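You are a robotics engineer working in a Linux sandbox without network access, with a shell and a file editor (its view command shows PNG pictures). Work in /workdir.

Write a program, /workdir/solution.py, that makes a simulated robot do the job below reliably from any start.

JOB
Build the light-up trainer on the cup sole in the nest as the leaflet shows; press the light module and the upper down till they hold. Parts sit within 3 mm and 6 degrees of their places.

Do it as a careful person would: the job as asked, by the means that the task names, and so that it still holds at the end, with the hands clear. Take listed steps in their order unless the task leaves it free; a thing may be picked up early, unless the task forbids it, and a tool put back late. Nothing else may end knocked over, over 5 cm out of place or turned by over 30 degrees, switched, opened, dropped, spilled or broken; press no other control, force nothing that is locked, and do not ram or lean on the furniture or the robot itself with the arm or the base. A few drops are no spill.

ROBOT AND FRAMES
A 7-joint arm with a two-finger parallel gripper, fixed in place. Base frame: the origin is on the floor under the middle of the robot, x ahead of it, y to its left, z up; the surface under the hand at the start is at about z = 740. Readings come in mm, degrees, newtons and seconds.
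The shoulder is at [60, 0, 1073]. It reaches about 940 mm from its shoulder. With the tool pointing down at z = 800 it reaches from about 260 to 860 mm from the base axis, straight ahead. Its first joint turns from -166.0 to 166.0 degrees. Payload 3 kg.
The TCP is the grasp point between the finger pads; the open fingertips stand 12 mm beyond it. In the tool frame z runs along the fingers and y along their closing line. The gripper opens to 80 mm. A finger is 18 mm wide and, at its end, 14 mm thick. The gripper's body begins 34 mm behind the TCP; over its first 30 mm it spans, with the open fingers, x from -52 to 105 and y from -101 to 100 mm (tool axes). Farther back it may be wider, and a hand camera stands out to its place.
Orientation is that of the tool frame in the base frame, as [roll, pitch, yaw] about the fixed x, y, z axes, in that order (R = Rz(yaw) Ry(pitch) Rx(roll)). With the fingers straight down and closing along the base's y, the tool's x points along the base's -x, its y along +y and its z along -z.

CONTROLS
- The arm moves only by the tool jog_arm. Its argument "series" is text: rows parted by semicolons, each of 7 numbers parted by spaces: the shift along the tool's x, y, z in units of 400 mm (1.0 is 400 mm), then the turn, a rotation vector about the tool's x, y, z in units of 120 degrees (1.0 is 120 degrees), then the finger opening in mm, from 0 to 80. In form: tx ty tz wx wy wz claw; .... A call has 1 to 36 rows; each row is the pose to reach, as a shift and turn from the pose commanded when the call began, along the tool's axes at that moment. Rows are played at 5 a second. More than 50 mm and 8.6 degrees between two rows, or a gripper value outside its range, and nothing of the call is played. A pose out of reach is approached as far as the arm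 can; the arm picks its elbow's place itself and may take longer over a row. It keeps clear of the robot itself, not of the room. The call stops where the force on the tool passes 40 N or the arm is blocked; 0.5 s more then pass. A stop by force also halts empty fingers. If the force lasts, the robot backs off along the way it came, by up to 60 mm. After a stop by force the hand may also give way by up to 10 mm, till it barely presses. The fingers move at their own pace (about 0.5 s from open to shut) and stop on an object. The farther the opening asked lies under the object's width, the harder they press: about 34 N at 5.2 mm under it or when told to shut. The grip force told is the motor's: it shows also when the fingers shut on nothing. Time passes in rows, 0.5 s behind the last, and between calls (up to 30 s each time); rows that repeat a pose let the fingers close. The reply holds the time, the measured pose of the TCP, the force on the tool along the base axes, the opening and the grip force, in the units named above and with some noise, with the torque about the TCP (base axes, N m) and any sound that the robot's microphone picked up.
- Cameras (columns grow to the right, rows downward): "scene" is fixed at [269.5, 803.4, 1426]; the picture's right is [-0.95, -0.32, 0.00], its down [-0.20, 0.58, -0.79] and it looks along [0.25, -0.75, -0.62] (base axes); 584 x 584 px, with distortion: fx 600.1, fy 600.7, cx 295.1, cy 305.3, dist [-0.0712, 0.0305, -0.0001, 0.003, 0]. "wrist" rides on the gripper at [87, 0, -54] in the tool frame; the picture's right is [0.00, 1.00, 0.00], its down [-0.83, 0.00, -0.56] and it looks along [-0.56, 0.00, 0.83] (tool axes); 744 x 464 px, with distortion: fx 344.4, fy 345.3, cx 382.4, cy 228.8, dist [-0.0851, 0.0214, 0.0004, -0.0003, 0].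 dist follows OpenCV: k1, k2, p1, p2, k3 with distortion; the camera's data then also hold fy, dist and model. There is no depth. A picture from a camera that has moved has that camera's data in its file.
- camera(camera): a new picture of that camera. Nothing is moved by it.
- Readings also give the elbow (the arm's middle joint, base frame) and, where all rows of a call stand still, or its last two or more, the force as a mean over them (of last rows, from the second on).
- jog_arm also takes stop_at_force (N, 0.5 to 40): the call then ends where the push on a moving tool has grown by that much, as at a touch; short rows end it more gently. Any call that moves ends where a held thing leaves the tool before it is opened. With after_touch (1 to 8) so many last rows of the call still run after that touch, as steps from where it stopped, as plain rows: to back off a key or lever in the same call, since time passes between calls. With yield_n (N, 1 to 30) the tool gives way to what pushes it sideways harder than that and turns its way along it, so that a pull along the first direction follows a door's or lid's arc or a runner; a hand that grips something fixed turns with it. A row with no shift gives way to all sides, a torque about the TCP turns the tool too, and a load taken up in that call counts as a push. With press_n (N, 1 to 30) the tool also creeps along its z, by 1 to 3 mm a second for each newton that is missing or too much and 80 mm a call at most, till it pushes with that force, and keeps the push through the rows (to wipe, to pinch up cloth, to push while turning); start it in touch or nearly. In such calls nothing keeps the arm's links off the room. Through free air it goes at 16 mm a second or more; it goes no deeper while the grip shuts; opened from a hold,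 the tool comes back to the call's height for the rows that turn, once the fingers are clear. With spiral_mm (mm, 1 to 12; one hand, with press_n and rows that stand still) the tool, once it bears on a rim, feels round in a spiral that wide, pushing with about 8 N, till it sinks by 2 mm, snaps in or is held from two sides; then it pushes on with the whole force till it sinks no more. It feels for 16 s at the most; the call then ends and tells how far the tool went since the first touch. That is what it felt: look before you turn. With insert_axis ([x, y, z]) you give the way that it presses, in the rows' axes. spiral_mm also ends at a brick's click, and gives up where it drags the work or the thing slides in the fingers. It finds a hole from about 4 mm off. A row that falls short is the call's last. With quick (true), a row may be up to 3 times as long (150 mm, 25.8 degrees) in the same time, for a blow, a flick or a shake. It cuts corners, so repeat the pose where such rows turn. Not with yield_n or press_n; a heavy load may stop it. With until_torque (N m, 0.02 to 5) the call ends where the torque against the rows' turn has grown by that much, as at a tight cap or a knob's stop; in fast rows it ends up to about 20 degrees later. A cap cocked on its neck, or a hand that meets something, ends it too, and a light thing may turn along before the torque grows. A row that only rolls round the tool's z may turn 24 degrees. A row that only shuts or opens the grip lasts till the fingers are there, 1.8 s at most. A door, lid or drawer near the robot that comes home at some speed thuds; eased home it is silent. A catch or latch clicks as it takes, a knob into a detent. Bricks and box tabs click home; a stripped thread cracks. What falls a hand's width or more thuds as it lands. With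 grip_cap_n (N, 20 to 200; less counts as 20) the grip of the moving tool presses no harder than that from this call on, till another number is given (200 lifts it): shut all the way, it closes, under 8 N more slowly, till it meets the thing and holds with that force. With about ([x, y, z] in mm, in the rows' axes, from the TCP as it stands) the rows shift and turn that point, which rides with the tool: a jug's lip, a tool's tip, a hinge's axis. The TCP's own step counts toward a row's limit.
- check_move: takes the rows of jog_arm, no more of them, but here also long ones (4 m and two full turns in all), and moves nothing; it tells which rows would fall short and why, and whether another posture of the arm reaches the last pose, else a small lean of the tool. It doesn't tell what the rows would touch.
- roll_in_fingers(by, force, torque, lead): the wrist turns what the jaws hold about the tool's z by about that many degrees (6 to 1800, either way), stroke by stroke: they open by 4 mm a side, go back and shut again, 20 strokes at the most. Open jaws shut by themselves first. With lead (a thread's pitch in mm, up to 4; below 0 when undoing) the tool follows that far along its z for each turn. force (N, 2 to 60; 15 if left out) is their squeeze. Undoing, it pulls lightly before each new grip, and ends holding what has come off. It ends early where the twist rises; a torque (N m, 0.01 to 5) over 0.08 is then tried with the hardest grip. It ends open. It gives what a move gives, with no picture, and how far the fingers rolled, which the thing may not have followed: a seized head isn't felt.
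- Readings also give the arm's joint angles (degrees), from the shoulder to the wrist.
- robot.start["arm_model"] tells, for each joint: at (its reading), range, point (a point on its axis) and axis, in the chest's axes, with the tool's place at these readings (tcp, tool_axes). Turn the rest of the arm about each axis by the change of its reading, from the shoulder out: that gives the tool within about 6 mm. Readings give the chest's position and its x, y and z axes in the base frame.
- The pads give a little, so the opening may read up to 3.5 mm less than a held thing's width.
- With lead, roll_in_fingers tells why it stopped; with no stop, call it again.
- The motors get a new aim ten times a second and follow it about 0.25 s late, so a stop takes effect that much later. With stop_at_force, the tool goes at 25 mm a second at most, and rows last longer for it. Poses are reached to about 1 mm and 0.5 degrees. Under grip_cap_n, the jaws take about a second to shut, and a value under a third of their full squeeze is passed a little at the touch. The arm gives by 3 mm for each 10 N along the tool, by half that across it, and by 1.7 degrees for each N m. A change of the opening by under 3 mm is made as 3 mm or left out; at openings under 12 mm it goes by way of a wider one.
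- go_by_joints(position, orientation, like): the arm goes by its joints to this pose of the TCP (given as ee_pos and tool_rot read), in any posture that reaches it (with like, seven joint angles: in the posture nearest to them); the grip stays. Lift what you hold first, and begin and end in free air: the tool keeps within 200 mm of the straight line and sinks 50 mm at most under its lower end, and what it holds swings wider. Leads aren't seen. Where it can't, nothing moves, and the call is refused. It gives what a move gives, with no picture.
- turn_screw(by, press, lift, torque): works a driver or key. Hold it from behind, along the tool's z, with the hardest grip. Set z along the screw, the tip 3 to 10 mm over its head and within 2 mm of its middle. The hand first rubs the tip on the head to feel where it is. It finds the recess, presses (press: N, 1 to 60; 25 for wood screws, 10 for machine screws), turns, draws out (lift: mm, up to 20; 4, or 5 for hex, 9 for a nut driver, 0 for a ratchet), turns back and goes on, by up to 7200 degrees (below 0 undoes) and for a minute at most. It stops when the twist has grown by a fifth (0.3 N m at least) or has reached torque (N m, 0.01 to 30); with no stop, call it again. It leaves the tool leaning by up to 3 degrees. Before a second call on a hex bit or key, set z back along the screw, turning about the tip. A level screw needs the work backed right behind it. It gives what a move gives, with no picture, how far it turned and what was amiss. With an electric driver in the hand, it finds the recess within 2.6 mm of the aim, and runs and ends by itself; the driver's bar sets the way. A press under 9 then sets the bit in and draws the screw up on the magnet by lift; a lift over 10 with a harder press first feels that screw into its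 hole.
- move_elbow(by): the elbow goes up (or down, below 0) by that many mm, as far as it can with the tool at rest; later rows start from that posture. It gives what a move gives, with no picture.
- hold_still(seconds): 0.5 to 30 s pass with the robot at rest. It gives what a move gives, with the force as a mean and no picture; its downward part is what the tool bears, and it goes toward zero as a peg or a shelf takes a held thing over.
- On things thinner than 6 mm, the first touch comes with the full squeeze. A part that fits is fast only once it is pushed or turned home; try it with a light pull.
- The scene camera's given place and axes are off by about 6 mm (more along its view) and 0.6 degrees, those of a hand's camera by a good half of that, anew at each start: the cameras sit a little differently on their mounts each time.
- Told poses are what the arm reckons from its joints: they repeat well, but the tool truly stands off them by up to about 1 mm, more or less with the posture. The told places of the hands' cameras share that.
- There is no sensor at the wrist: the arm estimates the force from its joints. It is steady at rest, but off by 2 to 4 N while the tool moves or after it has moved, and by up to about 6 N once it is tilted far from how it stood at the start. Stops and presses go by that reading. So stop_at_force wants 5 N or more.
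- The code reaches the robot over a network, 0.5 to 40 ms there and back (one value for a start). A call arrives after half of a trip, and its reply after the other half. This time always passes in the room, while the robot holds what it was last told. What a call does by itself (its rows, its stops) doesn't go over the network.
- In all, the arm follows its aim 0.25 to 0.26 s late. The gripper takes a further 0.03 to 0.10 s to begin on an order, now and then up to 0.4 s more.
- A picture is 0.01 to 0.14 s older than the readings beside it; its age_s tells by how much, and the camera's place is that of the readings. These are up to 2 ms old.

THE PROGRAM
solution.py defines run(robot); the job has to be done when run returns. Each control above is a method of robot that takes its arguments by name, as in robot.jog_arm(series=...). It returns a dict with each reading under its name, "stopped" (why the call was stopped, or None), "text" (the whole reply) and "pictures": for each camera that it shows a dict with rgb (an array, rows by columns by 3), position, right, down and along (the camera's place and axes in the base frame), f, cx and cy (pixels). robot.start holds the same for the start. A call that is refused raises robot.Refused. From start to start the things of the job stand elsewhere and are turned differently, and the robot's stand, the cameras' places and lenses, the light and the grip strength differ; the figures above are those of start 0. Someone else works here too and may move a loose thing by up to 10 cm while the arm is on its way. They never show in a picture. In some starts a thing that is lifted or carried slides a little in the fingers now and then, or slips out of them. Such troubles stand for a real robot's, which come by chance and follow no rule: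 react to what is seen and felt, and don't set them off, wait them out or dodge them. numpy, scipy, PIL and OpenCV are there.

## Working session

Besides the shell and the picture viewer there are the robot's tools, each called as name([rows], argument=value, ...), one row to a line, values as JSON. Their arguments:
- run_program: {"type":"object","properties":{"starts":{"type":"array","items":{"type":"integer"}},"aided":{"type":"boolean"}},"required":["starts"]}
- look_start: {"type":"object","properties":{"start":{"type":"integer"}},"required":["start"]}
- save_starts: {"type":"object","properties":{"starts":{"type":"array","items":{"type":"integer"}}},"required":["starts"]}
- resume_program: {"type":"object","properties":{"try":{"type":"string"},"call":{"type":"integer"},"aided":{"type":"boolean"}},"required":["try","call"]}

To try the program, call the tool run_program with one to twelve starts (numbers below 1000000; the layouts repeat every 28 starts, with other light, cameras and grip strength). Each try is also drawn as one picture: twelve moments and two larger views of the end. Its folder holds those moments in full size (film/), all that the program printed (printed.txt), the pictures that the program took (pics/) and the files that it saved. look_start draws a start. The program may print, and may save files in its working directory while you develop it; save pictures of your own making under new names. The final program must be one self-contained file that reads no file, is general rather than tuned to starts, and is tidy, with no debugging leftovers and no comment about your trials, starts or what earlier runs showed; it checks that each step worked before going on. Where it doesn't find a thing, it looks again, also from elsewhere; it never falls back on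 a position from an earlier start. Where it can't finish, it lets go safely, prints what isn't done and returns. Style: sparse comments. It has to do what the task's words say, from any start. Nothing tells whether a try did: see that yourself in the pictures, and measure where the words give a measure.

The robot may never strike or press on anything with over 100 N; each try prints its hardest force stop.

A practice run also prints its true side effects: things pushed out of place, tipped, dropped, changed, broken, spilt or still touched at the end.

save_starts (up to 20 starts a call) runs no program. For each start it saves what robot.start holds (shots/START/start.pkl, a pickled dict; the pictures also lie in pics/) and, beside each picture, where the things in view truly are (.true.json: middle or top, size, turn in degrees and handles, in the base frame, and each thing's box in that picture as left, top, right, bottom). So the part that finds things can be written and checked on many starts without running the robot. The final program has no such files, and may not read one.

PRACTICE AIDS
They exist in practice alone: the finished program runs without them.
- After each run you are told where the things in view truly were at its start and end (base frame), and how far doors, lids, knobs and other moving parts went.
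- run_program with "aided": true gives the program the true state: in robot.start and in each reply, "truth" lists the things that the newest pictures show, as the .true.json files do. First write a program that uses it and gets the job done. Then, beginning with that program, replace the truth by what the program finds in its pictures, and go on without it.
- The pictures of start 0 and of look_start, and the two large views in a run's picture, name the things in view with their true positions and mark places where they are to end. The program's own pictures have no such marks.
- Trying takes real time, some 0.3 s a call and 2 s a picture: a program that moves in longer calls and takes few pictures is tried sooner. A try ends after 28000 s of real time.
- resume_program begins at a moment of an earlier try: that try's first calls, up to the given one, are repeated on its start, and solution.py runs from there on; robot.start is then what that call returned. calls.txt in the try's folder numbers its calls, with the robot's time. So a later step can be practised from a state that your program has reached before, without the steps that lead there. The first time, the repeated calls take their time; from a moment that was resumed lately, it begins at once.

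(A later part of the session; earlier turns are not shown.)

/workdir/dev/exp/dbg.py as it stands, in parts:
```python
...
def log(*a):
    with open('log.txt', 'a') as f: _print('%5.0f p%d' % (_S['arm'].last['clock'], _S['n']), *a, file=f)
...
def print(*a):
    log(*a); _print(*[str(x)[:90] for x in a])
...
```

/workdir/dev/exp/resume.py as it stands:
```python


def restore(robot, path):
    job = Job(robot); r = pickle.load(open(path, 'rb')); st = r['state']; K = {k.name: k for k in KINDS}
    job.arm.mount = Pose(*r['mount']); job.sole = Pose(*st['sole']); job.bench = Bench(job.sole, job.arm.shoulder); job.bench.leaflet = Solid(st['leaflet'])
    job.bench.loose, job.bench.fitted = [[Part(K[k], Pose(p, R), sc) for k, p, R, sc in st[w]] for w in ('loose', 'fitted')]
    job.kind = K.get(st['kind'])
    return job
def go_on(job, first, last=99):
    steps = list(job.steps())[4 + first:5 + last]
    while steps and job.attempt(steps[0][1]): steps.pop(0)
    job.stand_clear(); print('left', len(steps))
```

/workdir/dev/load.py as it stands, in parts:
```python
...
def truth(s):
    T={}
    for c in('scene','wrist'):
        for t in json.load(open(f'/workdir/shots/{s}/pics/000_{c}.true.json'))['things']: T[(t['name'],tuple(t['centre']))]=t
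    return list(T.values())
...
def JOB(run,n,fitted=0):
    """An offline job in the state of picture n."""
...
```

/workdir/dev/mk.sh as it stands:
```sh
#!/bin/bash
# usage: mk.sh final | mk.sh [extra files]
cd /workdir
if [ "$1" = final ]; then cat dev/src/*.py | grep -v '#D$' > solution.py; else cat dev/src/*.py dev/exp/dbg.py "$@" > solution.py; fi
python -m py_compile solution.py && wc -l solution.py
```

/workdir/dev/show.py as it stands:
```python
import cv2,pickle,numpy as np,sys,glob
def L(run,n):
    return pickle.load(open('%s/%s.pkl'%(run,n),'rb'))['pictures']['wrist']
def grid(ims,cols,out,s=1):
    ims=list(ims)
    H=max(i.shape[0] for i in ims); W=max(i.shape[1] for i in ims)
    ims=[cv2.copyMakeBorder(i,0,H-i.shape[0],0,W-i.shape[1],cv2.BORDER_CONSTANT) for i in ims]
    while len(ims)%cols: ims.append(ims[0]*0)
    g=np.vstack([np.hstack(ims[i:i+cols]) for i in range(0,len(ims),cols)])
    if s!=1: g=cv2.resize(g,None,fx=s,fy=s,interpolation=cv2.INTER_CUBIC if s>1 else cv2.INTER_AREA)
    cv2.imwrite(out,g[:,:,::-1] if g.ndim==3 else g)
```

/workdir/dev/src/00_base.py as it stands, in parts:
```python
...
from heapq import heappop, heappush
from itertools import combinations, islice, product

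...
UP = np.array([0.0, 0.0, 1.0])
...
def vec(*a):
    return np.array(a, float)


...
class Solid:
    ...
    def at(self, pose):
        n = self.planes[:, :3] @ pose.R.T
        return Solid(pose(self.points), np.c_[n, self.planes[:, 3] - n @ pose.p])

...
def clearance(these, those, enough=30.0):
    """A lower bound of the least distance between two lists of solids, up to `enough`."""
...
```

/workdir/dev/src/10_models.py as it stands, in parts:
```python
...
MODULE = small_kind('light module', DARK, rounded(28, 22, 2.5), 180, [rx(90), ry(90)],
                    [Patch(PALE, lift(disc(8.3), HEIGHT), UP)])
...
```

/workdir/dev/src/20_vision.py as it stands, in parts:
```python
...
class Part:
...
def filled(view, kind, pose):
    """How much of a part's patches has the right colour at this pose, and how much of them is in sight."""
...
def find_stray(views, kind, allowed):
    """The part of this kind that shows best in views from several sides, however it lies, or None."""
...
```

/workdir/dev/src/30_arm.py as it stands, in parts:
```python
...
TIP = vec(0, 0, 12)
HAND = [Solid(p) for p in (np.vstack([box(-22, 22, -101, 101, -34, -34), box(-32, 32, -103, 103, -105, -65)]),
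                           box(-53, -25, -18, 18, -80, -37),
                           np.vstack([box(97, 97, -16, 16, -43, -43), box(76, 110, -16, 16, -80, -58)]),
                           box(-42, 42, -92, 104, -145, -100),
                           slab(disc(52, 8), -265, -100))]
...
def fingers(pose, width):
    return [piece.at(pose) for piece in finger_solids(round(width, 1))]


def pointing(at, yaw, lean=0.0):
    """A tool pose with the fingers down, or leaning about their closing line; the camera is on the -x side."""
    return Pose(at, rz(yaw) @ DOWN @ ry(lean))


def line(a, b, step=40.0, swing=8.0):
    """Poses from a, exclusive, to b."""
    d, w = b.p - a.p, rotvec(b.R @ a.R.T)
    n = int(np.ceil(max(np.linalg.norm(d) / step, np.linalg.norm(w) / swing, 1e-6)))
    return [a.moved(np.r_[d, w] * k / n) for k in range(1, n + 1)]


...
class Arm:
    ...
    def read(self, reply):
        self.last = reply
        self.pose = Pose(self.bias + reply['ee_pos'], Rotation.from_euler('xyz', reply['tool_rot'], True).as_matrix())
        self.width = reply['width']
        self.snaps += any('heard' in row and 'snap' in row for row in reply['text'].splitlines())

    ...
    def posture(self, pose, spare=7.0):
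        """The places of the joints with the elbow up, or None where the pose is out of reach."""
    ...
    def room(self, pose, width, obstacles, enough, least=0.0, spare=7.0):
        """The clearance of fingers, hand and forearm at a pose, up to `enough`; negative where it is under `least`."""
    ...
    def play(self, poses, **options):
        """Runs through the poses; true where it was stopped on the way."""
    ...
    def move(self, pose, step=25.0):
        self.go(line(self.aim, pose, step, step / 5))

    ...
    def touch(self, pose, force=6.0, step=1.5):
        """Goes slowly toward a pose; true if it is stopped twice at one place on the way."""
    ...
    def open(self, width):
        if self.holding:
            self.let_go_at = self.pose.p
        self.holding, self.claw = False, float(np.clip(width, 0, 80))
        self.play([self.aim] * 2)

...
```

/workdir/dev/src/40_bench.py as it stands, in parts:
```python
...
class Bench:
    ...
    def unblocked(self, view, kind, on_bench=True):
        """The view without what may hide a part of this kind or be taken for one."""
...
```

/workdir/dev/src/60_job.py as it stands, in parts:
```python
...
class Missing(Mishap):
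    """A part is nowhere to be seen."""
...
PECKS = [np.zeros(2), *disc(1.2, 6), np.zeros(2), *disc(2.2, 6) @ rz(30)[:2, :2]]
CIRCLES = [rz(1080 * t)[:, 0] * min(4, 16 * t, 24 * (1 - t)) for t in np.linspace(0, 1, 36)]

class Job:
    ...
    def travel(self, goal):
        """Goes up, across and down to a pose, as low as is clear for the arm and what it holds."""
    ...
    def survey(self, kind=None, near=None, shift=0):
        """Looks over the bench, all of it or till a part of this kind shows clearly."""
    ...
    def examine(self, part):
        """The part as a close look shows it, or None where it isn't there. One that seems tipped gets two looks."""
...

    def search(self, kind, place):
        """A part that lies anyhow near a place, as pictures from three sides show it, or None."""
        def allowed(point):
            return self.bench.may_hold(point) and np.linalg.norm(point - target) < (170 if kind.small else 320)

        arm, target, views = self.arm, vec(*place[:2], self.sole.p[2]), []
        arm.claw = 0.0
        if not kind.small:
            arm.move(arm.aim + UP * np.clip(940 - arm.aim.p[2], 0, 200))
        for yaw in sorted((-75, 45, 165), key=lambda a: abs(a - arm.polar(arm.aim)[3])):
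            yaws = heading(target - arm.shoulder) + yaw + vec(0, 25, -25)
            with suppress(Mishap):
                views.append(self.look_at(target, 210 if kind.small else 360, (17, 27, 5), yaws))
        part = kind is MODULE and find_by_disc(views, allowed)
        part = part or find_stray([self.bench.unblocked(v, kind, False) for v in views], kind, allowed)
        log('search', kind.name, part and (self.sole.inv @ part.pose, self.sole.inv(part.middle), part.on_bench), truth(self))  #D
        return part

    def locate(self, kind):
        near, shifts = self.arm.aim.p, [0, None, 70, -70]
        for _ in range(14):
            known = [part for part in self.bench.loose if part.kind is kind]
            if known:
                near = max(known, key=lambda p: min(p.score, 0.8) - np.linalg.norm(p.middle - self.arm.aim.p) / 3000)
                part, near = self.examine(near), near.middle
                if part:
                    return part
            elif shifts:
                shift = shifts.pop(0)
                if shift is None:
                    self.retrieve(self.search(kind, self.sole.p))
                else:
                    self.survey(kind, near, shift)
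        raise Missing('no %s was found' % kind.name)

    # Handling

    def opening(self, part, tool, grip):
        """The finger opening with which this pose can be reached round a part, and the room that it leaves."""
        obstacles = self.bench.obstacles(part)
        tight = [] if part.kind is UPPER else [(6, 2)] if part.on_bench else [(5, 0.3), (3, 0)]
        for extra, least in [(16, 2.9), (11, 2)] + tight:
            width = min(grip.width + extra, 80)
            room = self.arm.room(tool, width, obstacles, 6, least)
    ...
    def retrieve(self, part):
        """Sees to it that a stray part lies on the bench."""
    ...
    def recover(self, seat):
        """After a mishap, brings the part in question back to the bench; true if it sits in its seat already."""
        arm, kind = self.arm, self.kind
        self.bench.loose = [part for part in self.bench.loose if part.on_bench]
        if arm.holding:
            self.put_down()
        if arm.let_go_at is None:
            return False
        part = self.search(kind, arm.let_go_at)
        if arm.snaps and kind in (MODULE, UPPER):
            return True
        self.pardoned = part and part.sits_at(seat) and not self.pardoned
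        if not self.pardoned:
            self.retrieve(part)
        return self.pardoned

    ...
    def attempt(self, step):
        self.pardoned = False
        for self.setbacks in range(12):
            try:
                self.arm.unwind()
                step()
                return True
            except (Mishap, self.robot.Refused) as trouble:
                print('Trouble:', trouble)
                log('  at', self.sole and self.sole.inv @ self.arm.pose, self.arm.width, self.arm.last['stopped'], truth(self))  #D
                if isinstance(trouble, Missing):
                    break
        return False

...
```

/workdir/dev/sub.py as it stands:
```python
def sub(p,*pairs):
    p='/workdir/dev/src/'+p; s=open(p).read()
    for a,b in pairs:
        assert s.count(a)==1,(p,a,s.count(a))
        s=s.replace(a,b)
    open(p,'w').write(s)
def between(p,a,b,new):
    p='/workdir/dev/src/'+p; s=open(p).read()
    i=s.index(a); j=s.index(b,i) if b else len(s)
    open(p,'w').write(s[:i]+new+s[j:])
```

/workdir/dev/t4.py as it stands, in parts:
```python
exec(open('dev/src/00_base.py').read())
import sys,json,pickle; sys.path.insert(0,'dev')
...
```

```bash
cd /workdir; sed -n 278,330p dev/src/60_job.py; cat dev/load.py dev/sum.sh; ls runs | tail -20
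```

```text
                    yield (0 if part.on_bench else cost - 10 * room + chance * self.rng.random()), grip, attitude, opening

        obstacles, chance, moves = self.bench.obstacles(part), 12 * self.setbacks, feasible()
        spots = self.bench.spots(part.kind, part.middle, obstacles)
        if part.on_bench and (part.upright or part.kind.small):
            spots = [spot for spot in spots if np.linalg.norm(spot - part.middle) > 45]
        while batch := list(islice(moves, 1 if part.on_bench else 30)):
            for _, grip, attitude, opening in sorted(batch, key=lambda m: m[0]):
                landing = self.landing(grip, part.kind, attitude, spots, obstacles)
                if landing:
                    log('shift', part.kind.name, self.arm.polar(part.pose @ grip.pose).round(), self.arm.polar(landing).round(), self.sole.inv @ part.pose @ grip.pose, round(opening - grip.width))  #D
                    self.grasp(part, part.pose, grip, opening)
                    return self.set_down(landing)
        if part.kind is UPPER and part.on_bench and not part.upright:
            return self.slide(part)
        if part.kind.small:
            self.rub(part)
        raise Mishap('the %s could not be taken where it lay' % part.kind.name)

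    def rub(self, part):
        """Rubs a part that the fingers cannot get round toward more room; one that is cocked in its pocket drops in."""
        arm, obstacles = self.arm, self.bench.obstacles(part)
        standing = [solid for solid in obstacles if solid.high[2] > part.middle[2]]
        ways = sorted(lift(disc(16, 12), 0.0), key=lambda way: self.rng.random() * (1 + self.setbacks) - sum(
            clearance([part.solid.at(Pose(way * k))], standing) for k in (0.3, 1)))
        top = vec(*part.middle[:2], part.solid.high[2])
        for way, loop, off in product(ways, (0.35, 0.2), (-0.3, 0, 0.3, 0.6)):
            path = [t * way + loop * (way - rz(720 * t) @ way) for t in np.linspace(0, 1, 36) ** 1.3]
            tools = [pointing(top + TIP + off * way, yaw) for yaw in range(0, 360, 30)]
            for tool in sorted(tools, key=lambda t: arm.effort(t, arm.aim)):
                if all(arm.room(tool + shift - UP, 0, obstacles, 1, 0.5) > 0 for shift in path[::3]):
                    log('rub', self.sole.inv @ tool, self.sole.R.T @ way, loop)  #D
                    arm.claw, arm.let_go_at = 0.0, part.middle
                    self.travel(tool + 25 * UP)
                    arm.move(tool + 8 * UP, 8)
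                    arm.touch(tool - 6 * UP, 5)
                    log('  touched', self.sole.inv(arm.pose(TIP)), arm.last['ft_force'])  #D
                    arm.play([arm.aim + shift for shift in path], press_n=5)
                    log('  rubbed', self.sole.inv(arm.pose(TIP)), arm.last['ft_force'])  #D
                    return arm.move(arm.aim + 30 * UP, 8)

    def slide(self, part):
        """Draws the upper over the bench by its vamp, since it would swing if it were lifted there."""
        arm, grips = self.arm, vamp_grips(part)
        grips = [grip for grip in grips if self.opening(part, part.pose @ grip.pose, grip)[0]]
        for grip in grips[2 * self.setbacks % max(len(grips), 1):][:24:3]:
            tool = part.pose @ grip.pose
            way = self.way_over_bench(part, tool + 5 * UP)
            if way:
                log('slide', grip.pose, [arm.polar(w).round()[[0, 1, 3]].tolist() for w in way])  #D
                self.grasp(part, part.pose, grip, self.opening(part, tool, grip)[0], 5)
                try:
                    return arm.go([pose for a, b in zip(way, way[1:]) for pose in line(a, b, 12, 4)] + [way[-1] - 5 * UP])
import glob,sys,json,pickle,time
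sys.path.insert(0,'/workdir/dev')
for _f in sorted(glob.glob('/workdir/dev/src/*.py')): exec(compile(open(_f).read(),_f,'exec'))
from show import grid
np.set_printoptions(suppress=True,precision=2,linewidth=200)
def rep(run,n): return pickle.load(open(glob.glob('/workdir/runs/%s/%s.pkl'%('%03d_*'%run if isinstance(run,int) else '%03d_start%s'%tuple(map(int,run.split(':'))),n))[0],'rb'))
def shot(s): return pickle.load(open(f'/workdir/shots/{s}/start.pkl','rb'))
def truth(s):
    T={}
    for c in('scene','wrist'):
        for t in json.load(open(f'/workdir/shots/{s}/pics/000_{c}.true.json'))['things']: T[(t['name'],tuple(t['centre']))]=t
    return list(T.values())
CAM=Pose((87,0,-54),Rotation.from_matrix(vec((0,1,0),(-.8272,0,-.562),(-.562,0,.8272)).T).as_matrix())
_rep=rep
def rep(run,n,w=80):
    r=_rep(run,n)
    if 'ee_pos' not in r:
        p=r['pictures']['wrist']; T=Pose(p['position'],Rotation.from_matrix(vec(p['right'],p['down'],p['along']).T).as_matrix())@CAM.inv
        r.update(ee_pos=T.p,tool_rot=Rotation.from_matrix(T.R).as_euler('xyz',True),width=w)
    return r
M0=Pose((1.73,1.19,1.64),turn([-0.16,0.2,-0.28]))
def log(*a): pass
def V(run,n):
    r=_rep(run,n if isinstance(n,str) else 'p%d'%n); return View(r,'wrist',Pose(*r['mount']))
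def TR(run,n): return _rep(run,'p%d'%n).get('truth')
def draw(v,kind,pose,col=(255,255,0),im=None):
    im=v.pic['rgb'].copy() if im is None else im
    for p in kind.patches:
        if p.shows(pose,v.eye):
            uv=v.project(pose(p.points)); cv2.polylines(im,[np.int32(uv[hull(uv)]*16)],True,col,1,cv2.LINE_AA,4)
    return im
def JOB(run,n,fitted=0):
    """An offline job in the state of picture n."""
    from types import SimpleNamespace as NS
    import re
    s=int(run.split(':')[1]); j=Job(NS(start=shot(s%28))); r=_rep(run,'p%d'%n); st=r.get('state')
    K={k.name:k for k in KINDS}
    if st:
        j.sole=Pose(*st['sole']); j.bench=Bench(j.sole,j.arm.shoulder); j.bench.leaflet=Solid(st['leaflet'])
        j.bench.loose,j.bench.fitted=[[Part(K[k],Pose(p,R),sc) for k,p,R,sc in st[w]] for w in ('loose','fitted')]
    else:
        l=[l for l in open(glob.glob('/workdir/runs/%03d_start%d/log.txt'%(int(run.split(':')[0]),s))[0]) if 'calibrated' in l][0]
        x=list(map(float,re.findall(r'-?\d+\.\d+',l))); j.sole=flat(*x[6:9],x[11]); j.bench=Bench(j.sole,j.arm.shoulder)
        j.bench.fitted=[Part(p.kind,j.sole@p.seat) for p in POCKETS[:fitted]]
    j.arm.aim=j.arm.pose=Pose(r['ee_pos'],Rotation.from_euler('xyz',r['tool_rot'],True).as_matrix())
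    return j
#!/bin/bash
# usage: sum.sh RUN : troubles and outcome per start
for d in /workdir/runs/$1_start*; do echo "== $(basename $d): $(tail -1 $d/log.txt | cut -c1-90)"; grep 'Trouble\|STOP' $d/log.txt | cut -c1-${2:-150}; done
036_start17
037_start17
038_start12
039_start12
040_start12
040_start15
040_start17
041_start12
041_start15
041_start17
041_start18
041_start22
041_start25
041_start26
041_start27
042_start25
043_start30
043_start37
043_start45
043_start50
```

```bash
cd /workdir; cat > dev/e.py <<'EOF'
exec(open('/workdir/dev/sub.py').read())
sub('60_job.py',
("""                    arm.play([arm.aim + shift for shift in path], press_n=5)
                    log('  rubbed'""","""                    arm.play([arm.aim + shift - 1.5 * UP for shift in path], stop_at_force=18)
                    log('  rubbed'"""),
("    def search(self, kind, place):","    def search(self, kind, place, seat=None):"),
("""        part = part or find_stray([self.bench.unblocked(v, kind, False) for v in views], kind, allowed)
""","""        part = part or find_stray([self.bench.unblocked(v, kind, False) for v in views], kind, allowed)
        if not part and seat and kind is not MODULE and any(min(filled(v, kind, seat)) > 0.75 for v in views):
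            part = Part(kind, seat)
"""),
("self.search(kind, arm.let_go_at)","self.search(kind, arm.let_go_at, seat)"),
("range(12):\n            try:","range(18):\n            try:"),
("""CIRCLES = [""","""SWEEPS = [vec((30, 66), *way) * (1, side)
          for side in (1, -1) for way in (((-60, 55), (-165, 32)), ((70, 62), (160, 40)))]
CIRCLES = ["""),
)
between('60_job.py','    def locate(self, kind):','    # Handling','''    def sweep_nest(self):
        """Wipes round the cup with shut fingers, since a dark part cannot be seen while it lies on the dark nest."""
        arm, obstacles = self.arm, self.bench.obstacles()
        for stroke in SWEEPS:
            for yaw in (0, 180):
                tools = [self.sole @ pointing(TIP + (x, y, 4), yaw) for x, y in stroke]
                path = [pose for a, b in zip(tools, tools[1:]) for pose in line(a, b, 8)]
                if all(arm.room(pose, 0, obstacles, 1, 0.5) > 0 for pose in path):
                    arm.claw = 0.0
                    self.travel(tools[0] + 35 * UP)
                    if not arm.touch(tools[0], 6, 3):
                        arm.play(path, stop_at_force=10)
                    log('swept', self.sole.inv @ arm.pose, truth(self))  #D
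                    arm.move(arm.aim + 40 * UP, 10)
                    break

    def locate(self, kind):
        near, rounds = self.arm.aim.p, 0
        for _ in range(14):
            known = [part for part in self.bench.loose if part.kind is kind]
            if known:
                near = max(known, key=lambda p: min(p.score, 0.8) - np.linalg.norm(p.middle - self.arm.aim.p) / 3000)
                part, near = self.examine(near), near.middle
                if part:
                    return part
            elif (rounds := rounds + 1) == 2:
                self.retrieve(self.search(kind, self.sole.p))
            elif rounds < 5:
                if rounds == 3 and kind.small:
                    self.sweep_nest()
                self.survey(kind, near, {1: 0, 3: 70, 4: -70}[rounds])
        raise Missing('no %s was found' % kind.name)

''')
EOF
python dev/e.py; grep -n 'p11[0-9] \|p10[0-9] ' runs/043_start37/log.txt | cut -c1-220 | head -50; grep -n ' 91[0-9]\.\| 90[0-9]\.' runs/043_start37/calls.txt | cut -c1-150
```

```text
134:  833 p102 disc (759.6 136.3 751.0 | 0.0 0.0 0.0) 0.0
135:  833 p102 strays [((709.1 25.9 764.0 | 166.8 -3.2 89.2), 0.59), ((716.5 -5.0 762.4 | -83.3 28.9 -172.1), 0.39), ((712.2 -87.4 766.4 | -119.7 1.7 -1.0), 0.29), ((727.7 129.4 768.7 | -104.1 -14.2 176.8), 0.43)]
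136:  833 p102 search light module None [('light', -36, 53, 13, 160, 90), ('cup s', 0, 0, 5, 0, 0)]
137:  841 p103 examine light module []
138:  846 p104 examine light module []
139:  849 p105 examine light module []
140:  854 p106 examine light module []
141:  897 p113 survey [('lasted upper', [792.0, 247.0, 776.0], 96, 0.99), ('midsole', [551.0, 219.0, 744.0], 0, 1.0), ('forefoot pod', [861.0, -116.0, 748.0], 0, 0.97), ('arch support', [703.0, -264.0, 748.0], 0, 0.91), 
142:  915 p116 disc (659.0 -138.0 748.5 | 0.0 0.0 0.0) 0.0
143:  915 p116 disc (759.1 -138.4 749.7 | 0.0 0.0 0.0) 0.0
144:  915 p116 strays [((717.4 -5.5 762.7 | 92.1 46.8 5.1), 0.41), ((709.8 25.5 763.3 | 167.8 -9.4 90.4), 0.54), ((714.7 -75.5 757.6 | -61.4 -21.2 176.8), 0.29), ((724.1 -27.2 810.0 | -71.1 -30.4 -5.2), 0.24)]
145:  915 p116 search light module None [('light', -36, 53, 13, 160, 90), ('cup s', 0, 0, 5, 0, 0)]
554:554 900.7 s jog_arm
555:555 902.1 s move_elbow
556:556 902.1 s camera
557:557 905.6 s jog_arm
558:558 906.8 s move_elbow
559:559 906.8 s camera
560:560 913.8 s jog_arm
561:561 915.4 s move_elbow
562:562 915.4 s camera
```

```bash
cd /workdir; cat > dev/exp/x.py <<'EOF'
def run(robot):
    job = restore(robot, '/workdir/runs/043_start37/p116.pkl'); job.arm.claw = 0.0
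    job.sweep_nest()
    job.survey(MODULE, job.arm.aim.p, 70)
    go_on(job, 5, 5)
EOF
dev/mk.sh dev/exp/resume.py dev/exp/x.py
```

```text
1897 solution.py
```

resume_program(try="043_start37", call=562, aided=true)

```text
start 37: the program ran to its end; ended at 1067 s after 77 calls; force stops 0; side effects: none; picture: runs/044_start37/film.png
truly, at the start (base frame, mm): heel pod middle [619.0, 45.0, 747.0], turned -65.0 degrees; heel pod middle [627.0, -72.0, 747.0], turned -149.0 degrees; heel pod middle [608.0, -344.0, 747.0], turned -4.0 degrees; forefoot pod middle [539.0, -275.0, 747.0], turned 35.0 degrees; forefoot pod middle [859.0, -116.0, 747.0], turned 109.0 degrees; light bar middle [810.0, -181.0, 747.0], turned -8.0 degrees; light bar middle [573.0, -190.0, 747.0], turned -11.0 degrees; arch support middle [703.0, -265.0, 747.0], turned 164.0 degrees; toe pad middle [767.0, -240.0, 748.0], turned 131.0 degrees; midsole middle [552.0, 220.0, 744.0], turned -7.0 degrees; light module middle [770.0, -314.0, 747.0], turned 56.0 degrees; lasted upper middle [790.0, 247.0, 774.0], turned -97.0 degrees; cup sole middle [711.0, -3.0, 766.0], turned -90.0 degrees
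truly, at the end (base frame, mm): forefoot pod middle [539.0, -275.0, 747.0], turned 35.0 degrees; arch support middle [703.0, -265.0, 747.0], turned 164.0 degrees; toe pad middle [767.0, -240.0, 748.0], turned 131.0 degrees; midsole middle [552.0, 220.0, 744.0], turned -7.0 degrees; side ring middle [649.0, -610.0, 750.0], turned -92.0 degrees
Trouble: no light module was found
left 1
```

```bash
cd /workdir; cut -c1-400 runs/044_start37/log.txt
```

```text
  930 p3 survey [('lasted upper', [792.0, 247.0, 776.0], 96, 0.99), ('forefoot pod', [861.0, -116.0, 748.0], 0, 0.97), ('arch support', [703.0, -264.0, 748.0], 0, 0.91), ('forefoot pod', [537.0, -274.0, 748.0], 0, 0.97), ('toe pad', [768.0, -240.0, 748.0], 0, 0.93), ('midsole', [553.0, 220.0, 744.0], 0, 1.0), ('light module', [786.0, 26.0, 751.0], 90, 0.89)]
  934 p4 examine light module []
  940 p5 examine light module []
  985 p13 survey [('lasted upper', [792.0, 247.0, 776.0], 96, 0.99), ('arch support', [703.0, -264.0, 748.0], 0, 0.91), ('forefoot pod', [537.0, -274.0, 748.0], 0, 0.97), ('toe pad', [768.0, -240.0, 748.0], 0, 0.93), ('forefoot pod', [860.0, -116.0, 748.0], 0, 0.96), ('midsole', [550.0, 219.0, 744.0], 0, 1.0)]
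  999 p16 disc (658.6 -138.2 748.2 | 0.0 0.0 0.0) 0.0
  999 p16 disc (758.9 -138.7 749.2 | 0.0 0.0 0.0) 0.0
  999 p16 strays [((717.2 -5.2 759.4 | 85.4 37.4 -2.1), 0.4), ((716.9 26.2 762.0 | -130.6 -2.2 89.8), 0.49), ((710.9 -88.2 764.7 | -110.1 2.9 -1.7), 0.3), ((724.0 -26.8 808.8 | -72.3 -26.5 -1.8), 0.26)]
  999 p16 search light module None [('light', -36, 53, 13, 160, 90), ('cup s', 0, 0, 5, 0, 0)]
 1014 p19 survey [('arch support', [703.0, -264.0, 748.0], 0, 0.91), ('forefoot pod', [537.0, -274.0, 748.0], 0, 0.97), ('forefoot pod', [860.0, -116.0, 748.0], 0, 0.96), ('midsole', [550.0, 219.0, 744.0], 0, 1.0), ('toe pad', [766.0, -239.0, 748.0], 0, 0.95), ('lasted upper', [791.0, 248.0, 776.0], 96, 1.0), ('light module', [780.0, 29.0, 751.0], 90, 0.9)]
 1018 p20 examine light module []
 1025 p21 examine light module []
 1066 p29 survey [('forefoot pod', [537.0, -274.0, 748.0], 0, 0.97), ('toe pad', [766.0, -239.0, 748.0], 0, 0.95), ('lasted upper', [791.0, 248.0, 776.0], 96, 1.0), ('forefoot pod', [858.0, -117.0, 748.0], 0, 0.96), ('arch support', [702.0, -264.0, 748.0], 0, 0.92), ('midsole', [551.0, 218.0, 744.0], 0, 1.0)]
 1066 p29 Trouble: no light module was found
 1066 p29   at (377.8 -271.0 224.4 | -179.9 -12.0 -179.2) 0.0 None [('light', -36, 53, 13, 160, 90)]
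 1067 p29 left 1
```

View /workdir/runs/044_start37/film.png

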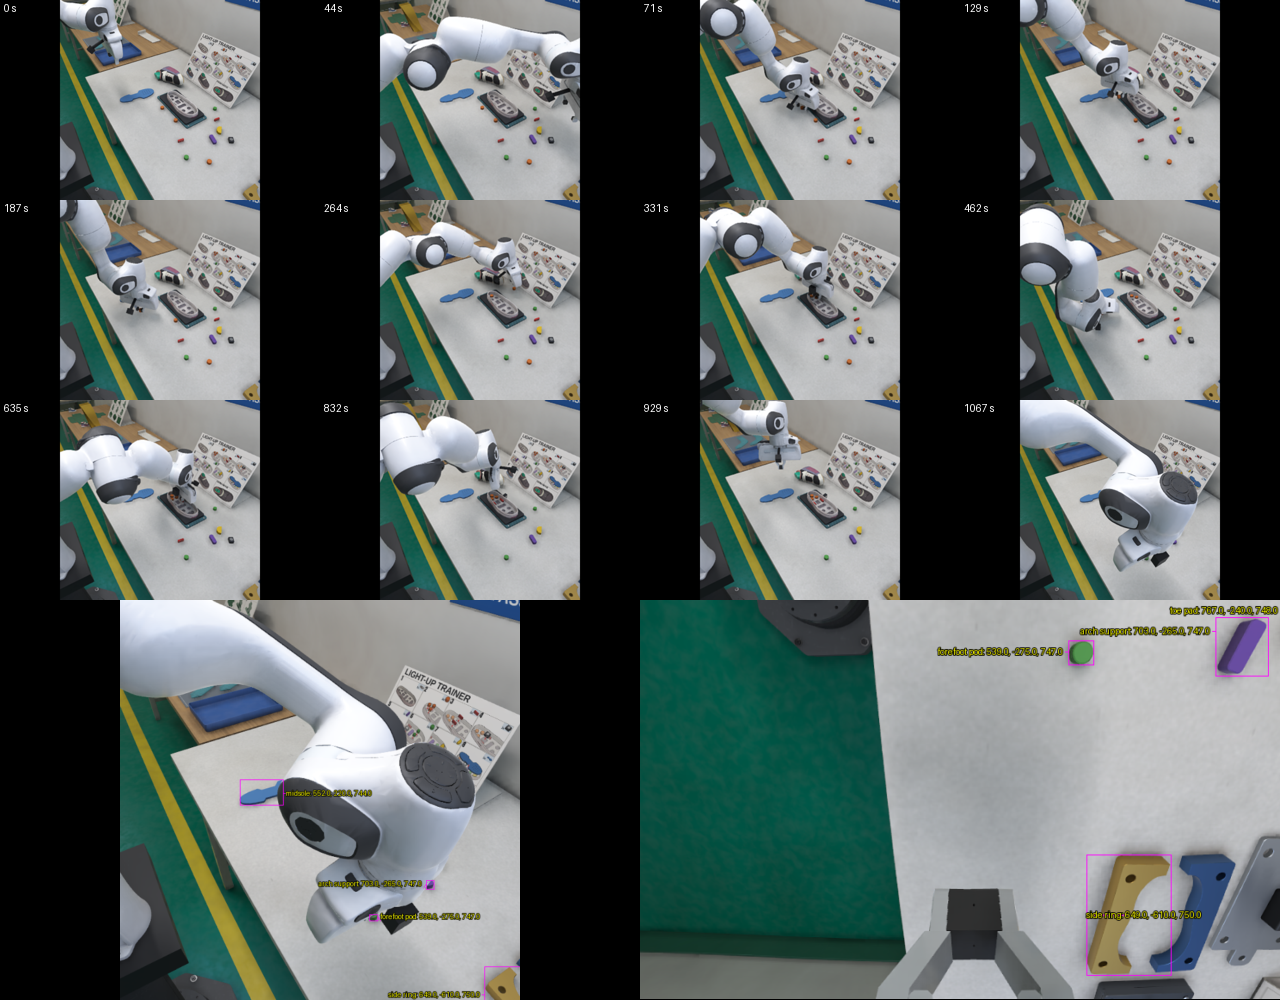

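```bash
cd /workdir; cat > dev/t60.py <<'EOF'
exec(open('/workdir/dev/load.py').read())
j=JOB('43:37',116); arm=j.arm; ob=j.bench.obstacles()
for stroke in SWEEPS:
    for yaw in (0,180):
        tools = [j.sole @ pointing(TIP + (x, y, 4), yaw) for x, y in stroke]
        path = [pose for a, b in zip(tools, tools[1:]) for pose in line(a, b, 16)]
        print(stroke[-1],yaw,[round(clearance(fingers(p,0),ob,9),1) for p in path], [round(clearance([q.at(p) for q in HAND],ob,19),1) for p in path],[int(bool(arm.posture(p))) for p in path])
EOF
python dev/t60.py
```

```text
[-165.   32.] 0 [np.float64(-1.7), np.float64(-3.3), np.float64(-4.8), np.float64(-5.0), np.float64(-5.0), np.float64(-5.0), np.float64(-5.0), np.float64(-5.0), np.float64(-5.0), np.float64(0.4), np.float64(4.0), 9, 9] [19, 19, 19, 19, 19, 19, 19, np.float64(17.8), np.float64(14.1), np.float64(-0.1), np.float64(-10.0), np.float64(-14.1), np.float64(-15.3)] [1, 1, 1, 1, 1, 1, 1, 1, 1, 1, 1, 1, 1]
[-165.   32.] 180 [np.float64(-1.7), np.float64(-3.3), np.float64(-4.8), np.float64(-5.0), np.float64(-5.0), np.float64(-5.0), np.float64(-5.0), np.float64(-5.0), np.float64(-5.0), np.float64(0.4), np.float64(4.0), 9, 9] [19, 19, 19, 19, 19, 19, 19, 19, np.float64(14.1), np.float64(-0.1), np.float64(-10.0), np.float64(-14.1), np.float64(-15.3)] [1, 1, 1, 1, 1, 1, 1, 1, 1, 1, 1, 1, 1]
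[160.  40.] 0 [np.float64(-1.3), np.float64(-2.4), np.float64(-3.5), np.float64(-5.0), np.float64(-5.0), np.float64(-4.2), np.float64(4.0), 9, 9] [19, 19, 19, 19, 19, 19, 19, 19, 19] [1, 1, 1, 1, 1, 1, 1, 1, 1]
[160.  40.] 180 [np.float64(-1.3), np.float64(-2.4), np.float64(-3.5), np.float64(-5.0), np.float64(-5.0), np.float64(-4.2), np.float64(4.0), 9, 9] [19, 19, 19, 19, 19, 19, 19, 19, 19] [1, 1, 1, 1, 1, 1, 1, 1, 1]
[-165.  -32.] 0 [np.float64(-0.6), np.float64(-2.1), np.float64(-3.6), np.float64(-5.0), np.float64(-5.0), np.float64(-5.0), np.float64(-5.0), np.float64(-5.0), np.float64(-5.0), np.float64(0.4), np.float64(4.0), 9, 9] [19, 19, 19, 19, 19, 19, 19, 19, 19, 19, 19, np.float64(17.0), np.float64(9.9)] [1, 1, 1, 1, 1, 1, 1, 1, 1, 1, 1, 1, 1]
[-165.  -32.] 180 [np.float64(-0.6), np.float64(-2.1), np.float64(-3.6), np.float64(-5.0), np.float64(-5.0), np.float64(-5.0), np.float64(-5.0), np.float64(-5.0), np.float64(-5.0), np.float64(0.4), np.float64(4.0), 9, 9] [19, 19, 19, 19, 19, 19, 19, 19, 19, 19, 19, np.float64(17.0), np.float64(9.9)] [1, 1, 1, 1, 1, 1, 1, 1, 1, 1, 1, 1, 1]
[160. -40.] 0 [np.float64(-0.2), np.float64(-1.3), np.float64(-2.4), np.float64(-5.0), np.float64(-2.6), np.float64(2.6), np.float64(4.0), 9, 9] [19, 19, 19, 19, 19, 19, 19, 19, 19] [1, 1, 1, 1, 1, 1, 1, 1, 1]
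[160. -40.] 180 [np.float64(-0.2), np.float64(-1.3), np.float64(-2.4), np.float64(-5.0), np.float64(-2.6), np.float64(2.6), np.float64(4.0), 9, 9] [19, 19, 19, 19, 19, 19, 19, 19, 19] [1, 1, 1, 1, 1, 1, 1, 1, 1]
```

```bash
cd /workdir; cat > dev/t60.py <<'EOF'
exec(open('/workdir/dev/load.py').read())
j=JOB('43:37',116); arm=j.arm; ob=j.bench.obstacles()
SWEEPS = [vec((30, 63), *way) * (1, side) for side in (1, -1) for way in (((-60, 53), (-160, 34)), ((70, 61), (155, 38)))]
for stroke in SWEEPS:
    for yaw in (90,-90):
        tools = [j.sole @ pointing(TIP + (x, y, 4), yaw) for x, y in stroke]
        path = [pose for a, b in zip(tools, tools[1:]) for pose in line(a, b, 16)]
        print(stroke[-1],yaw,np.round([clearance(fingers(p,0),ob,9) for p in path],1), np.round([clearance([q.at(p) for q in HAND],ob,19) for p in path]),[int(bool(arm.posture(p))) for p in path])
EOF
python dev/t60.py
```

```text
[-160.   34.] 90 [ 3.   1.3  0.6  0.3  0.5  0.9  0.1 -0.5  0.   1.5  4.   4.   9. ] [19. 19. 19. 19. 15. 12. 11.  9.  7.  7.  4.  1. -1.] [1, 1, 1, 1, 1, 1, 1, 1, 1, 1, 1, 1, 1]
[-160.   34.] -90 [ 3.   1.3  0.6  0.3  0.5  0.9  0.1 -0.5  0.   1.5  4.   4.   9. ] [19. 19. 19. 19. 15. 12. 11.  9.  7.  7.  3. -1. -2.] [1, 1, 1, 1, 1, 1, 1, 1, 1, 1, 1, 1, 1]
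[155.  38.] 90 [ 4.   3.3  2.7 -1.1 -4.  -3.   0.2  4.   9. ] [19 19 19 19 19 19 19 19 19] [1, 1, 1, 1, 1, 1, 1, 1, 1]
[155.  38.] -90 [ 4.   3.3  2.7 -1.1 -4.  -3.   0.2  4.   9. ] [19 19 19 19 19 19 19 19 19] [1, 1, 1, 1, 1, 1, 1, 1, 1]
[-160.  -34.] 90 [ 4.   2.7  1.3  0.8  1.   1.2  0.4 -0.   0.1  1.5  4.   4.   9. ] [19 19 19 19 19 19 19 19 19 19 19 19 19] [1, 1, 1, 1, 1, 1, 1, 1, 1, 1, 1, 1, 1]
[-160.  -34.] -90 [ 4.   2.7  1.3  0.8  1.   1.2  0.4 -0.   0.1  1.5  4.   4.   9. ] [19. 19. 19. 19. 19. 19. 19. 19. 19. 19. 19. 19. 19.] [1, 1, 1, 1, 1, 1, 1, 1, 1, 1, 1, 1, 1]
[155. -38.] 90 [4.  4.  4.  2.5 2.7 4.  4.  4.  9. ] [19 19 19 19 19 19 19 19 19] [1, 1, 1, 1, 1, 1, 1, 1, 1]
[155. -38.] -90 [4.  4.  4.  2.5 2.7 4.  4.  4.  9. ] [19 19 19 19 19 19 19 19 19] [1, 1, 1, 1, 1, 1, 1, 1, 1]
```

```bash
cd /workdir; cat > dev/e.py <<'EOF'
exec(open('/workdir/dev/sub.py').read())
sub('00_base.py',("combinations, islice, product","combinations, islice, product, takewhile"))
sub('60_job.py',
("""vec((30, 66), *way) * (1, side)
          for side in (1, -1) for way in (((-60, 55), (-165, 32)), ((70, 62), (160, 40)))]""",
"""vec((30, 64), *way) * (1, side)
          for side in (1, -1) for way in (((-60, 56), (-165, 38)), ((75, 63), (160, 47)))]"""))
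between('60_job.py','    def sweep_nest(self):','    def locate','''    def sweep_nest(self):
        """Wipes round the cup with shut fingers, since a dark part cannot be seen while it lies on the dark nest."""
        def clear_way(stroke, yaw):
            tools = [self.sole @ pointing(TIP + (x, y, 4), yaw) for x, y in stroke]
            path = [pose for a, b in zip(tools, tools[1:]) for pose in line(a, b, 8)]
            return list(takewhile(lambda pose: arm.room(pose, 0, obstacles, 1, 0.5) > 0, path))

        arm, obstacles = self.arm, self.bench.obstacles()
        arm.claw = 0.0
        for stroke in SWEEPS:
            if path := max(clear_way(stroke, -90), clear_way(stroke, 90), key=len):
                self.travel(path[0] + 35 * UP)
                if not arm.touch(path[0], 6, 3):
                    arm.play(path, stop_at_force=10)
                log('swept', self.sole.inv @ arm.pose, truth(self))  #D
                arm.move(arm.aim + 40 * UP, 10)

''')
EOF
python dev/e.py; dev/mk.sh dev/exp/resume.py dev/exp/x.py
```

```text
1898 solution.py
```

resume_program(try="043_start37", call=562, aided=true)

```text
start 37: the program ran to its end; ended at 1292 s after 189 calls; force stops 0; side effects: none; picture: runs/045_start37/film.png
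truly, at the start (base frame, mm): heel pod middle [619.0, 45.0, 747.0], turned -65.0 degrees; heel pod middle [627.0, -72.0, 747.0], turned -149.0 degrees; heel pod middle [608.0, -344.0, 747.0], turned -4.0 degrees; forefoot pod middle [539.0, -275.0, 747.0], turned 35.0 degrees; forefoot pod middle [859.0, -116.0, 747.0], turned 109.0 degrees; light bar middle [810.0, -181.0, 747.0], turned -8.0 degrees; light bar middle [573.0, -190.0, 747.0], turned -11.0 degrees; arch support middle [703.0, -265.0, 747.0], turned 164.0 degrees; toe pad middle [767.0, -240.0, 748.0], turned 131.0 degrees; midsole middle [552.0, 220.0, 744.0], turned -7.0 degrees; light module middle [770.0, -314.0, 747.0], turned 56.0 degrees; lasted upper middle [790.0, 247.0, 774.0], turned -97.0 degrees; cup sole middle [711.0, -3.0, 766.0], turned -90.0 degrees
truly, at the end (base frame, mm): heel pod middle [711.0, 85.0, 762.0], turned -62.0 degrees; heel pod middle [726.0, 61.0, 762.0], turned 165.0 degrees; heel pod middle [695.0, 61.0, 762.0], turned 38.0 degrees; forefoot pod middle [539.0, -275.0, 747.0], turned 35.0 degrees; forefoot pod middle [859.0, -116.0, 747.0], turned 109.0 degrees; light bar middle [735.0, 23.0, 762.0], turned 90.0 degrees; light bar middle [686.0, 23.0, 762.0], turned -91.0 degrees; arch support middle [703.0, -265.0, 747.0], turned 164.0 degrees; toe pad middle [767.0, -240.0, 748.0], turned 131.0 degrees; midsole middle [552.0, 220.0, 744.0], turned -7.0 degrees; light module middle [710.0, 26.0, 763.0], turned -91.0 degrees; lasted upper middle [790.0, 247.0, 774.0], turned -97.0 degrees; cup sole middle [711.0, -4.0, 766.0], turned -90.0 degrees; leaflet middle [1018.0, 55.0, 873.0], turned -87.0 degrees
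left 0
```

```bash
cd /workdir; cut -c1-300 runs/045_start37/log.txt
```

```text
  928 p0 swept (-89.9 51.0 15.8 | 179.8 0.0 89.7) 
  942 p0 swept (160.3 47.5 16.0 | 180.0 0.0 90.3) 
  959 p0 swept (-164.9 -37.8 15.9 | 179.8 0.1 89.8) 
  973 p0 swept (159.9 -46.5 16.6 | 180.0 0.1 89.8) 
 1008 p6 survey [('forefoot pod', [861.0, -116.0, 748.0], 0, 0.97), ('forefoot pod', [537.0, -274.0, 748.0], 0, 0.97), ('toe pad', [766.0, -239.0, 748.0], 0, 0.95), ('arch support', [703.0, -264.0, 748.0], 0, 0.94), ('midsole', [552.0, 219.0, 744.0], 0, 1.0), ('light module', [792.0, 109.0, 754.0], 
 1021 p6 unwind [163.5 -73.2 -92.7  78.2 -68.2  96.1  56.3] (646.8 357.7 999.4 | -178.5 -6.9 -175.1)
 1029 p7 examine light module []
 1066 p15 survey [('forefoot pod', [861.0, -116.0, 748.0], 0, 0.97), ('forefoot pod', [537.0, -274.0, 748.0], 0, 0.97), ('toe pad', [766.0, -239.0, 748.0], 0, 0.95), ('arch support', [703.0, -264.0, 748.0], 0, 0.94), ('midsole', [552.0, 219.0, 744.0], 0, 1.0), ('lasted upper', [791.0, 248.0, 776.0],
 1071 p16 examine light module []
 1076 p17 examine light module []
 1088 p20 disc (758.7 -137.9 750.3 | 0.0 0.0 0.0) 0.0
 1088 p20 strays [((717.9 -5.2 762.1 | 92.9 -28.6 -5.7), 0.45), ((710.2 24.4 762.6 | -177.4 17.9 -88.1), 0.49), ((713.3 -72.5 778.8 | -78.6 48.0 -178.8), 0.23), ((718.6 0.1 834.3 | -101.6 -73.5 -78.2), 0.29)]
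 1088 p20 search light module None [('cup s', 0, 0, 5, 0, 0)]
 1109 p20 swept (-127.9 44.9 15.9 | 179.9 0.2 89.9) [('cup s', 0, 0, 5, 0, 0)]
 1122 p20 swept (160.2 47.1 15.9 | 180.0 0.2 89.9) [('cup s', 0, 0, 5, 0, 0)]
 1137 p20 swept (-165.2 -37.8 15.6 | 179.9 0.2 89.9) [('cup s', 0, 0, 5, 0, 0)]
 1150 p20 swept (160.1 -46.7 16.0 | 180.0 0.2 89.9) [('cup s', 0, 0, 5, 0, 0)]
 1156 p21 survey [('forefoot pod', [861.0, -116.0, 748.0], 0, 0.97), ('forefoot pod', [537.0, -274.0, 748.0], 0, 0.97), ('toe pad', [766.0, -239.0, 748.0], 0, 0.95), ('arch support', [703.0, -264.0, 748.0], 0, 0.94), ('midsole', [552.0, 219.0, 744.0], 0, 1.0), ('lasted upper', [792.0, 247.0, 776.0],
 1159 p22 examine light module [((755.7 208.1 755.0 | 180.0 0.0 75.9), 0.89)]
 1164 p23 examine light module [((755.7 207.7 755.0 | 180.0 0.0 75.6), 0.85)]
 1164 p23 shift light module [ 17. 725. 762.   1.   1. -28.] [ 31. 680. 761. 107. -47. -15.] (-210.7 41.9 0.5 | -180.0 28.0 -71.2) 11
 1173 p24 last look light module (1.3 1.1 0.0 | 0.0 0.0 -0.2) [1.   0.97 0.75] opening 44.5
 1180 p25 gripped 31.4 held (0.0 0.0 -0.1 | 0.0 0.0 0.0) seen (-0.0 0.0 -0.6 | 0.0 0.4 0.0) 0.18 N 40.8
 1200 p26 examine light module [((650.0 348.7 751.0 | 90.0 0.0 43.6), 0.87)]
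 1207 p27 examine light module [((650.2 349.3 751.0 | 90.0 0.0 43.5), 0.92)]
 1207 p27 shift light module [ 30. 689. 767. -76.  37.   9.] [ 31. 636. 761. 103.  31.   7.] (-342.0 -56.0 6.0 | -180.0 -38.0 -135.2) 16
 1211 p28 last look light module (0.2 0.0 0.1 | 0.0 0.0 0.0) [1.   1.   0.99] opening 44.1
 1223 p29 gripped 26.9 held (-0.0 0.0 -0.0 | 0.0 0.0 0.0) seen (0.0 -0.0 -0.5 | -0.0 -0.5 -0.0) 0.74 N 40.4
 1244 p30 examine light module [((319.5 205.2 751.0 | 90.0 0.0 22.6), 0.51), ((595.0 340.5 740.0 | 0.0 0.0 43.7), 0.96)]
 1247 p31 last look light module (0.1 -0.4 0.0 | 0.0 0.0 -0.2) [0.82 1.   0.98] opening 44.0
 1256 p32 gripped 26.9 held (0.2 0.0 -0.0 | 0.0 0.0 0.0) seen (0.0 -0.0 -0.7 | -0.0 1.3 -0.0) 0.58 N 40.3
 1261 p33 track [-0.38 -0.92  0.08] 184 0.1
 1261 p33 hover light module slide [0.   0.   0.08] 0.1 0.41 26.6 40.9
 1274 p33 lower [0. 0.] [ 0.53 -0.19  0.95] tip 5.52
 1283 p33 felt [-29.    0.    8.4] 0.0 1.62
 1284 p33 press 12 [-29.47   0.99   9.72] 0
 1286 p33 press 22 [-29.47   0.99   8.62] 1
 1290 p34 sits light module (0.0 0.9 0.0 | 0.0 0.0 -0.3) 0.95 0.68 [('light', -30, 0, 2, 0, 0), ('cup s', 0, 1, 5, 0, 0)]
 1292 p34 left 0
```

```bash
cd /workdir; cat > dev/t61.py <<'EOF'
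import pickle,glob,sys,numpy as np,re
np.set_printoptions(suppress=True,precision=0,linewidth=200)
for d in sys.argv[1:]:
  for dd in sorted(glob.glob('/workdir/runs/'+d)):
    fs=sorted(glob.glob(dd+'/p*.pkl'),key=lambda f:int(re.findall(r'p(\d+)\.pkl',f)[0]))
    Q=[]
    for f in fs:
        r=pickle.load(open(f,'rb')); Q.append((f.split('/')[-1],np.array(r['joint angles']),np.array(r['ee_pos']),np.array(r['elbow'])))
    bad=[q for q in Q if abs(q[1][2])>30]
    print(dd,len(Q),len(bad))
    for q in bad[:12]: print('  ',*q)
EOF
python dev/t61.py 045_start37 '043*' '041*'
```

```text
/workdir/runs/045_start37 34 6
   p1.pkl [ 123.   -5. -136.  129.  -20.   47.  -89.] [ 578. -143.  984.] [ 155.  -39. 1383.]
   p2.pkl [ 127.  -16. -161.  110.  -13.   66.  -27.] [ 519. -347.  985.] [ 179. -112. 1356.]
   p3.pkl [ 153.  -54. -154.   54.  -22.   76.  -66.] [ 816. -183.  968.] [ 343. -106. 1197.]
   p4.pkl [ 140.  -49. -142.   52.  -28.   86.   20.] [ 771. -263. 1074.] [ 309. -140. 1231.]
   p5.pkl [ 129.  -13. -108.  125.  -15.   64.    0.] [534. 156. 985.] [ 180.  -24. 1376.]
   p6.pkl [ 164.  -64. -115.   64.  -55.   82.   69.] [782. 230. 967.] [ 368.  -13. 1182.]
/workdir/runs/043_start30 248 1
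   p36.pkl [  7.  12.  30. 143. -56.  30. -63.] [434. 282. 854.] [ 188.   58. 1368.]
/workdir/runs/043_start37 129 60
   p62.pkl [ 150.  -20. -136.  134.  -36.   53.  -19.] [510.  83. 854.] [ 228.  -32. 1351.]
   p63.pkl [ 162.  -17. -157.  146.  -20.   19.   -4.] [501.  68. 808.] [ 226.  -20. 1353.]
   p64.pkl [ 148.  -29. -148.  142.  -50.   19.   17.] [500.  67. 763.] [ 267.  -77. 1314.]
   p65.pkl [ 157.  -41. -150.  106.  -30.   42.   40.] [694.  61. 819.] [ 315.  -63. 1266.]
   p66.pkl [ 154.  -66. -131.   58.  -39.   97.   16.] [738.  -2. 866.] [ 368.  -78. 1151.]
   p67.pkl [ 159.  -75. -141.   37.  -56.   87.  -56.] [ 818. -167.  851.] [ 379.  -68. 1093.]
   p68.pkl [ 150.  -64. -152.   62.  -29.   60.  -83.] [ 809. -178.  808.] [ 354. -124. 1144.]
   p69.pkl [ 143.  -76. -135.   57.  -50.   64.  -77.] [ 810. -177.  763.] [ 351. -147. 1092.]
   p70.pkl [ 162.  -43. -158.   97.  -22.   44. -165.] [733.  23. 820.] [ 329.  -52. 1250.]
   p71.pkl [ 162.  -29. -158.  114.  -33.   25. -140.] [715.  35. 885.] [ 280.  -42. 1311.]
   p72.pkl [ 161.  -40. -149.   93.  -39.   65.  -44.] [721.  38. 885.] [ 319.  -42. 1268.]
   p73.pkl [ 156.  -43. -150.   88.   -8.   65.   52.] [723.  30. 886.] [ 321.  -73. 1256.]
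/workdir/runs/043_start45 184 0
/workdir/runs/043_start50 240 3
   p6.pkl [ -26.   24.   30.  119.  -18.   41. -149.] [644.  38. 889.] [ 252.  -48. 1333.]
   p14.pkl [ 20.   8.  33. 121.  -6.  64.  -3.] [379. 408. 985.] [ 152.   82. 1376.]
   p103.pkl [-10.  -4. -31. 136.  14.  50.  70.] [ 440. -296.  982.] [ 103.  -51. 1393.]
/workdir/runs/041_start12 96 0
/workdir/runs/041_start15 89 0
/workdir/runs/041_start17 100 0
/workdir/runs/041_start18 94 2
   p53.pkl [ 17.  13. -37. 143. -22.  32. -60.] [ 470. -190.  850.] [ 204.   -9. 1366.]
   p56.pkl [  6.  20. -33. 132.  -8.  42. -50.] [ 479. -257.  852.] [ 238.  -26. 1346.]
/workdir/runs/041_start22 138 0
/workdir/runs/041_start25 99 1
   p10.pkl [ -5.  -4. -31. 135.  -4.  61.  -3.] [ 419. -269.  984.] [ 102.  -46. 1394.]
/workdir/runs/041_start26 121 0
/workdir/runs/041_start27 90 0
```

```bash
cd /workdir; python - <<'EOF'
import pickle,numpy as np
np.set_printoptions(suppress=True,precision=0,linewidth=200)
for n in range(54,65):
    r=pickle.load(open(f'/workdir/runs/043_start37/p{n}.pkl','rb')); print(n,r['clock'],np.array(r['joint angles']),np.array(r['ee_pos']),np.array(r['tool_rot']),np.array(r['elbow']))
EOF
grep ' p6[0-2] ' runs/043_start37/log.txt | cut -c1-200; awk '$2>495 && $2<545' runs/043_start37/calls.txt | tr '\n' ';'
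```

```text
54 375.0 [ 23.  32. -15. 103. -10.  54. -60.] [687.  65. 884.] [-180.  -17. -105.] [ 284.   71. 1300.]
55 381.2 [ 11.  34. -10.  97.  20.  63.  35.] [689.  58. 884.] [-180.  -17.  136.] [ 302.   32. 1290.]
56 396.4 [  -1.   35.    6.  107.   -6.   38. -152.] [694.  62. 827.] [-180.    0.  -18.] [ 308.    6. 1285.]
57 403.0 [   1.   40.    5.  106.   -5.   34. -153.] [694.  61. 782.] [-180.    0.  -18.] [ 326.   11. 1262.]
58 425.9 [ 19.  20. -17. 127.  32.  48.  37.] [569.  56. 852.] [180. -20. 120.] [ 241.   38. 1342.]
59 430.6 [ 21.  35.  -9. 102.  -4.  74. -16.] [594.  88. 845.] [-180.  -32. -150.] [ 295.   75. 1287.]
60 439.0 [  23.   22.   -5.  140. -109.   34.  -24.] [521.  98. 788.] [180. -44. -34.] [ 243.   69. 1335.]
61 446.1 [  20.   29.   -6.  134. -115.   32.  -19.] [546.  80. 756.] [-180.  -44.  -34.] [ 275.   71. 1308.]
62 470.1 [ 150.  -20. -136.  134.  -36.   53.  -19.] [510.  83. 854.] [-180.  -20. -120.] [ 228.  -32. 1351.]
63 474.6 [ 162.  -17. -157.  146.  -20.   19.   -4.] [501.  68. 808.] [-180.   -0. -152.] [ 226.  -20. 1353.]
64 481.9 [ 148.  -29. -148.  142.  -50.   19.   17.] [500.  67. 763.] [ 180.    0. -152.] [ 267.  -77. 1314.]
  439 p60 last look heel pod (-0.9 0.0 0.3 | 0.0 -0.5 -0.0) [1.   1.   0.86] opening 36.1
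  446 p61 gripped 17.6 held (0.2 0.0 0.2 | 0.0 0.0 0.0) seen (0.4 0.0 -0.5 | -0.0 -0.9 0.0) 0.78 N 32.8
  470 p62 examine heel pod [((500.8 67.6 740.0 | 0.0 0.0 -2.3), 0.96)]
301 495.9 s jog_arm;302 497.4 s jog_arm;303 498.7 s jog_arm;304 500.4 s jog_arm;305 502.3 s jog_arm;306 503.8 s jog_arm;307 504.9 s jog_arm;308 507.7 s jog_arm;309 509.8 s jog_arm;310 511.0 s jog_arm;311 512.6 s jog_arm;312 514.9 s jog_arm;313 516.2 s move_elbow;314 516.2 s camera;315 519.7 s jog_arm;316 520.8 s move_elbow;317 520.8 s camera;318 523.7 s jog_arm;319 525.1 s move_elbow;320 525.1 s camera;321 526.0 s jog_arm;322 528.1 s jog_arm;323 529.1 s jog_arm;324 530.2 s jog_arm;325 531.3 s jog_arm;326 532.4 s jog_arm;327 533.5 s jog_arm;328 534.6 s jog_arm;329 535.5 s jog_arm;330 535.5 s camera;331 537.1 s jog_arm;332 542.8 s jog_arm;333 544.4 s move_elbow;334 544.4 s camera;
```

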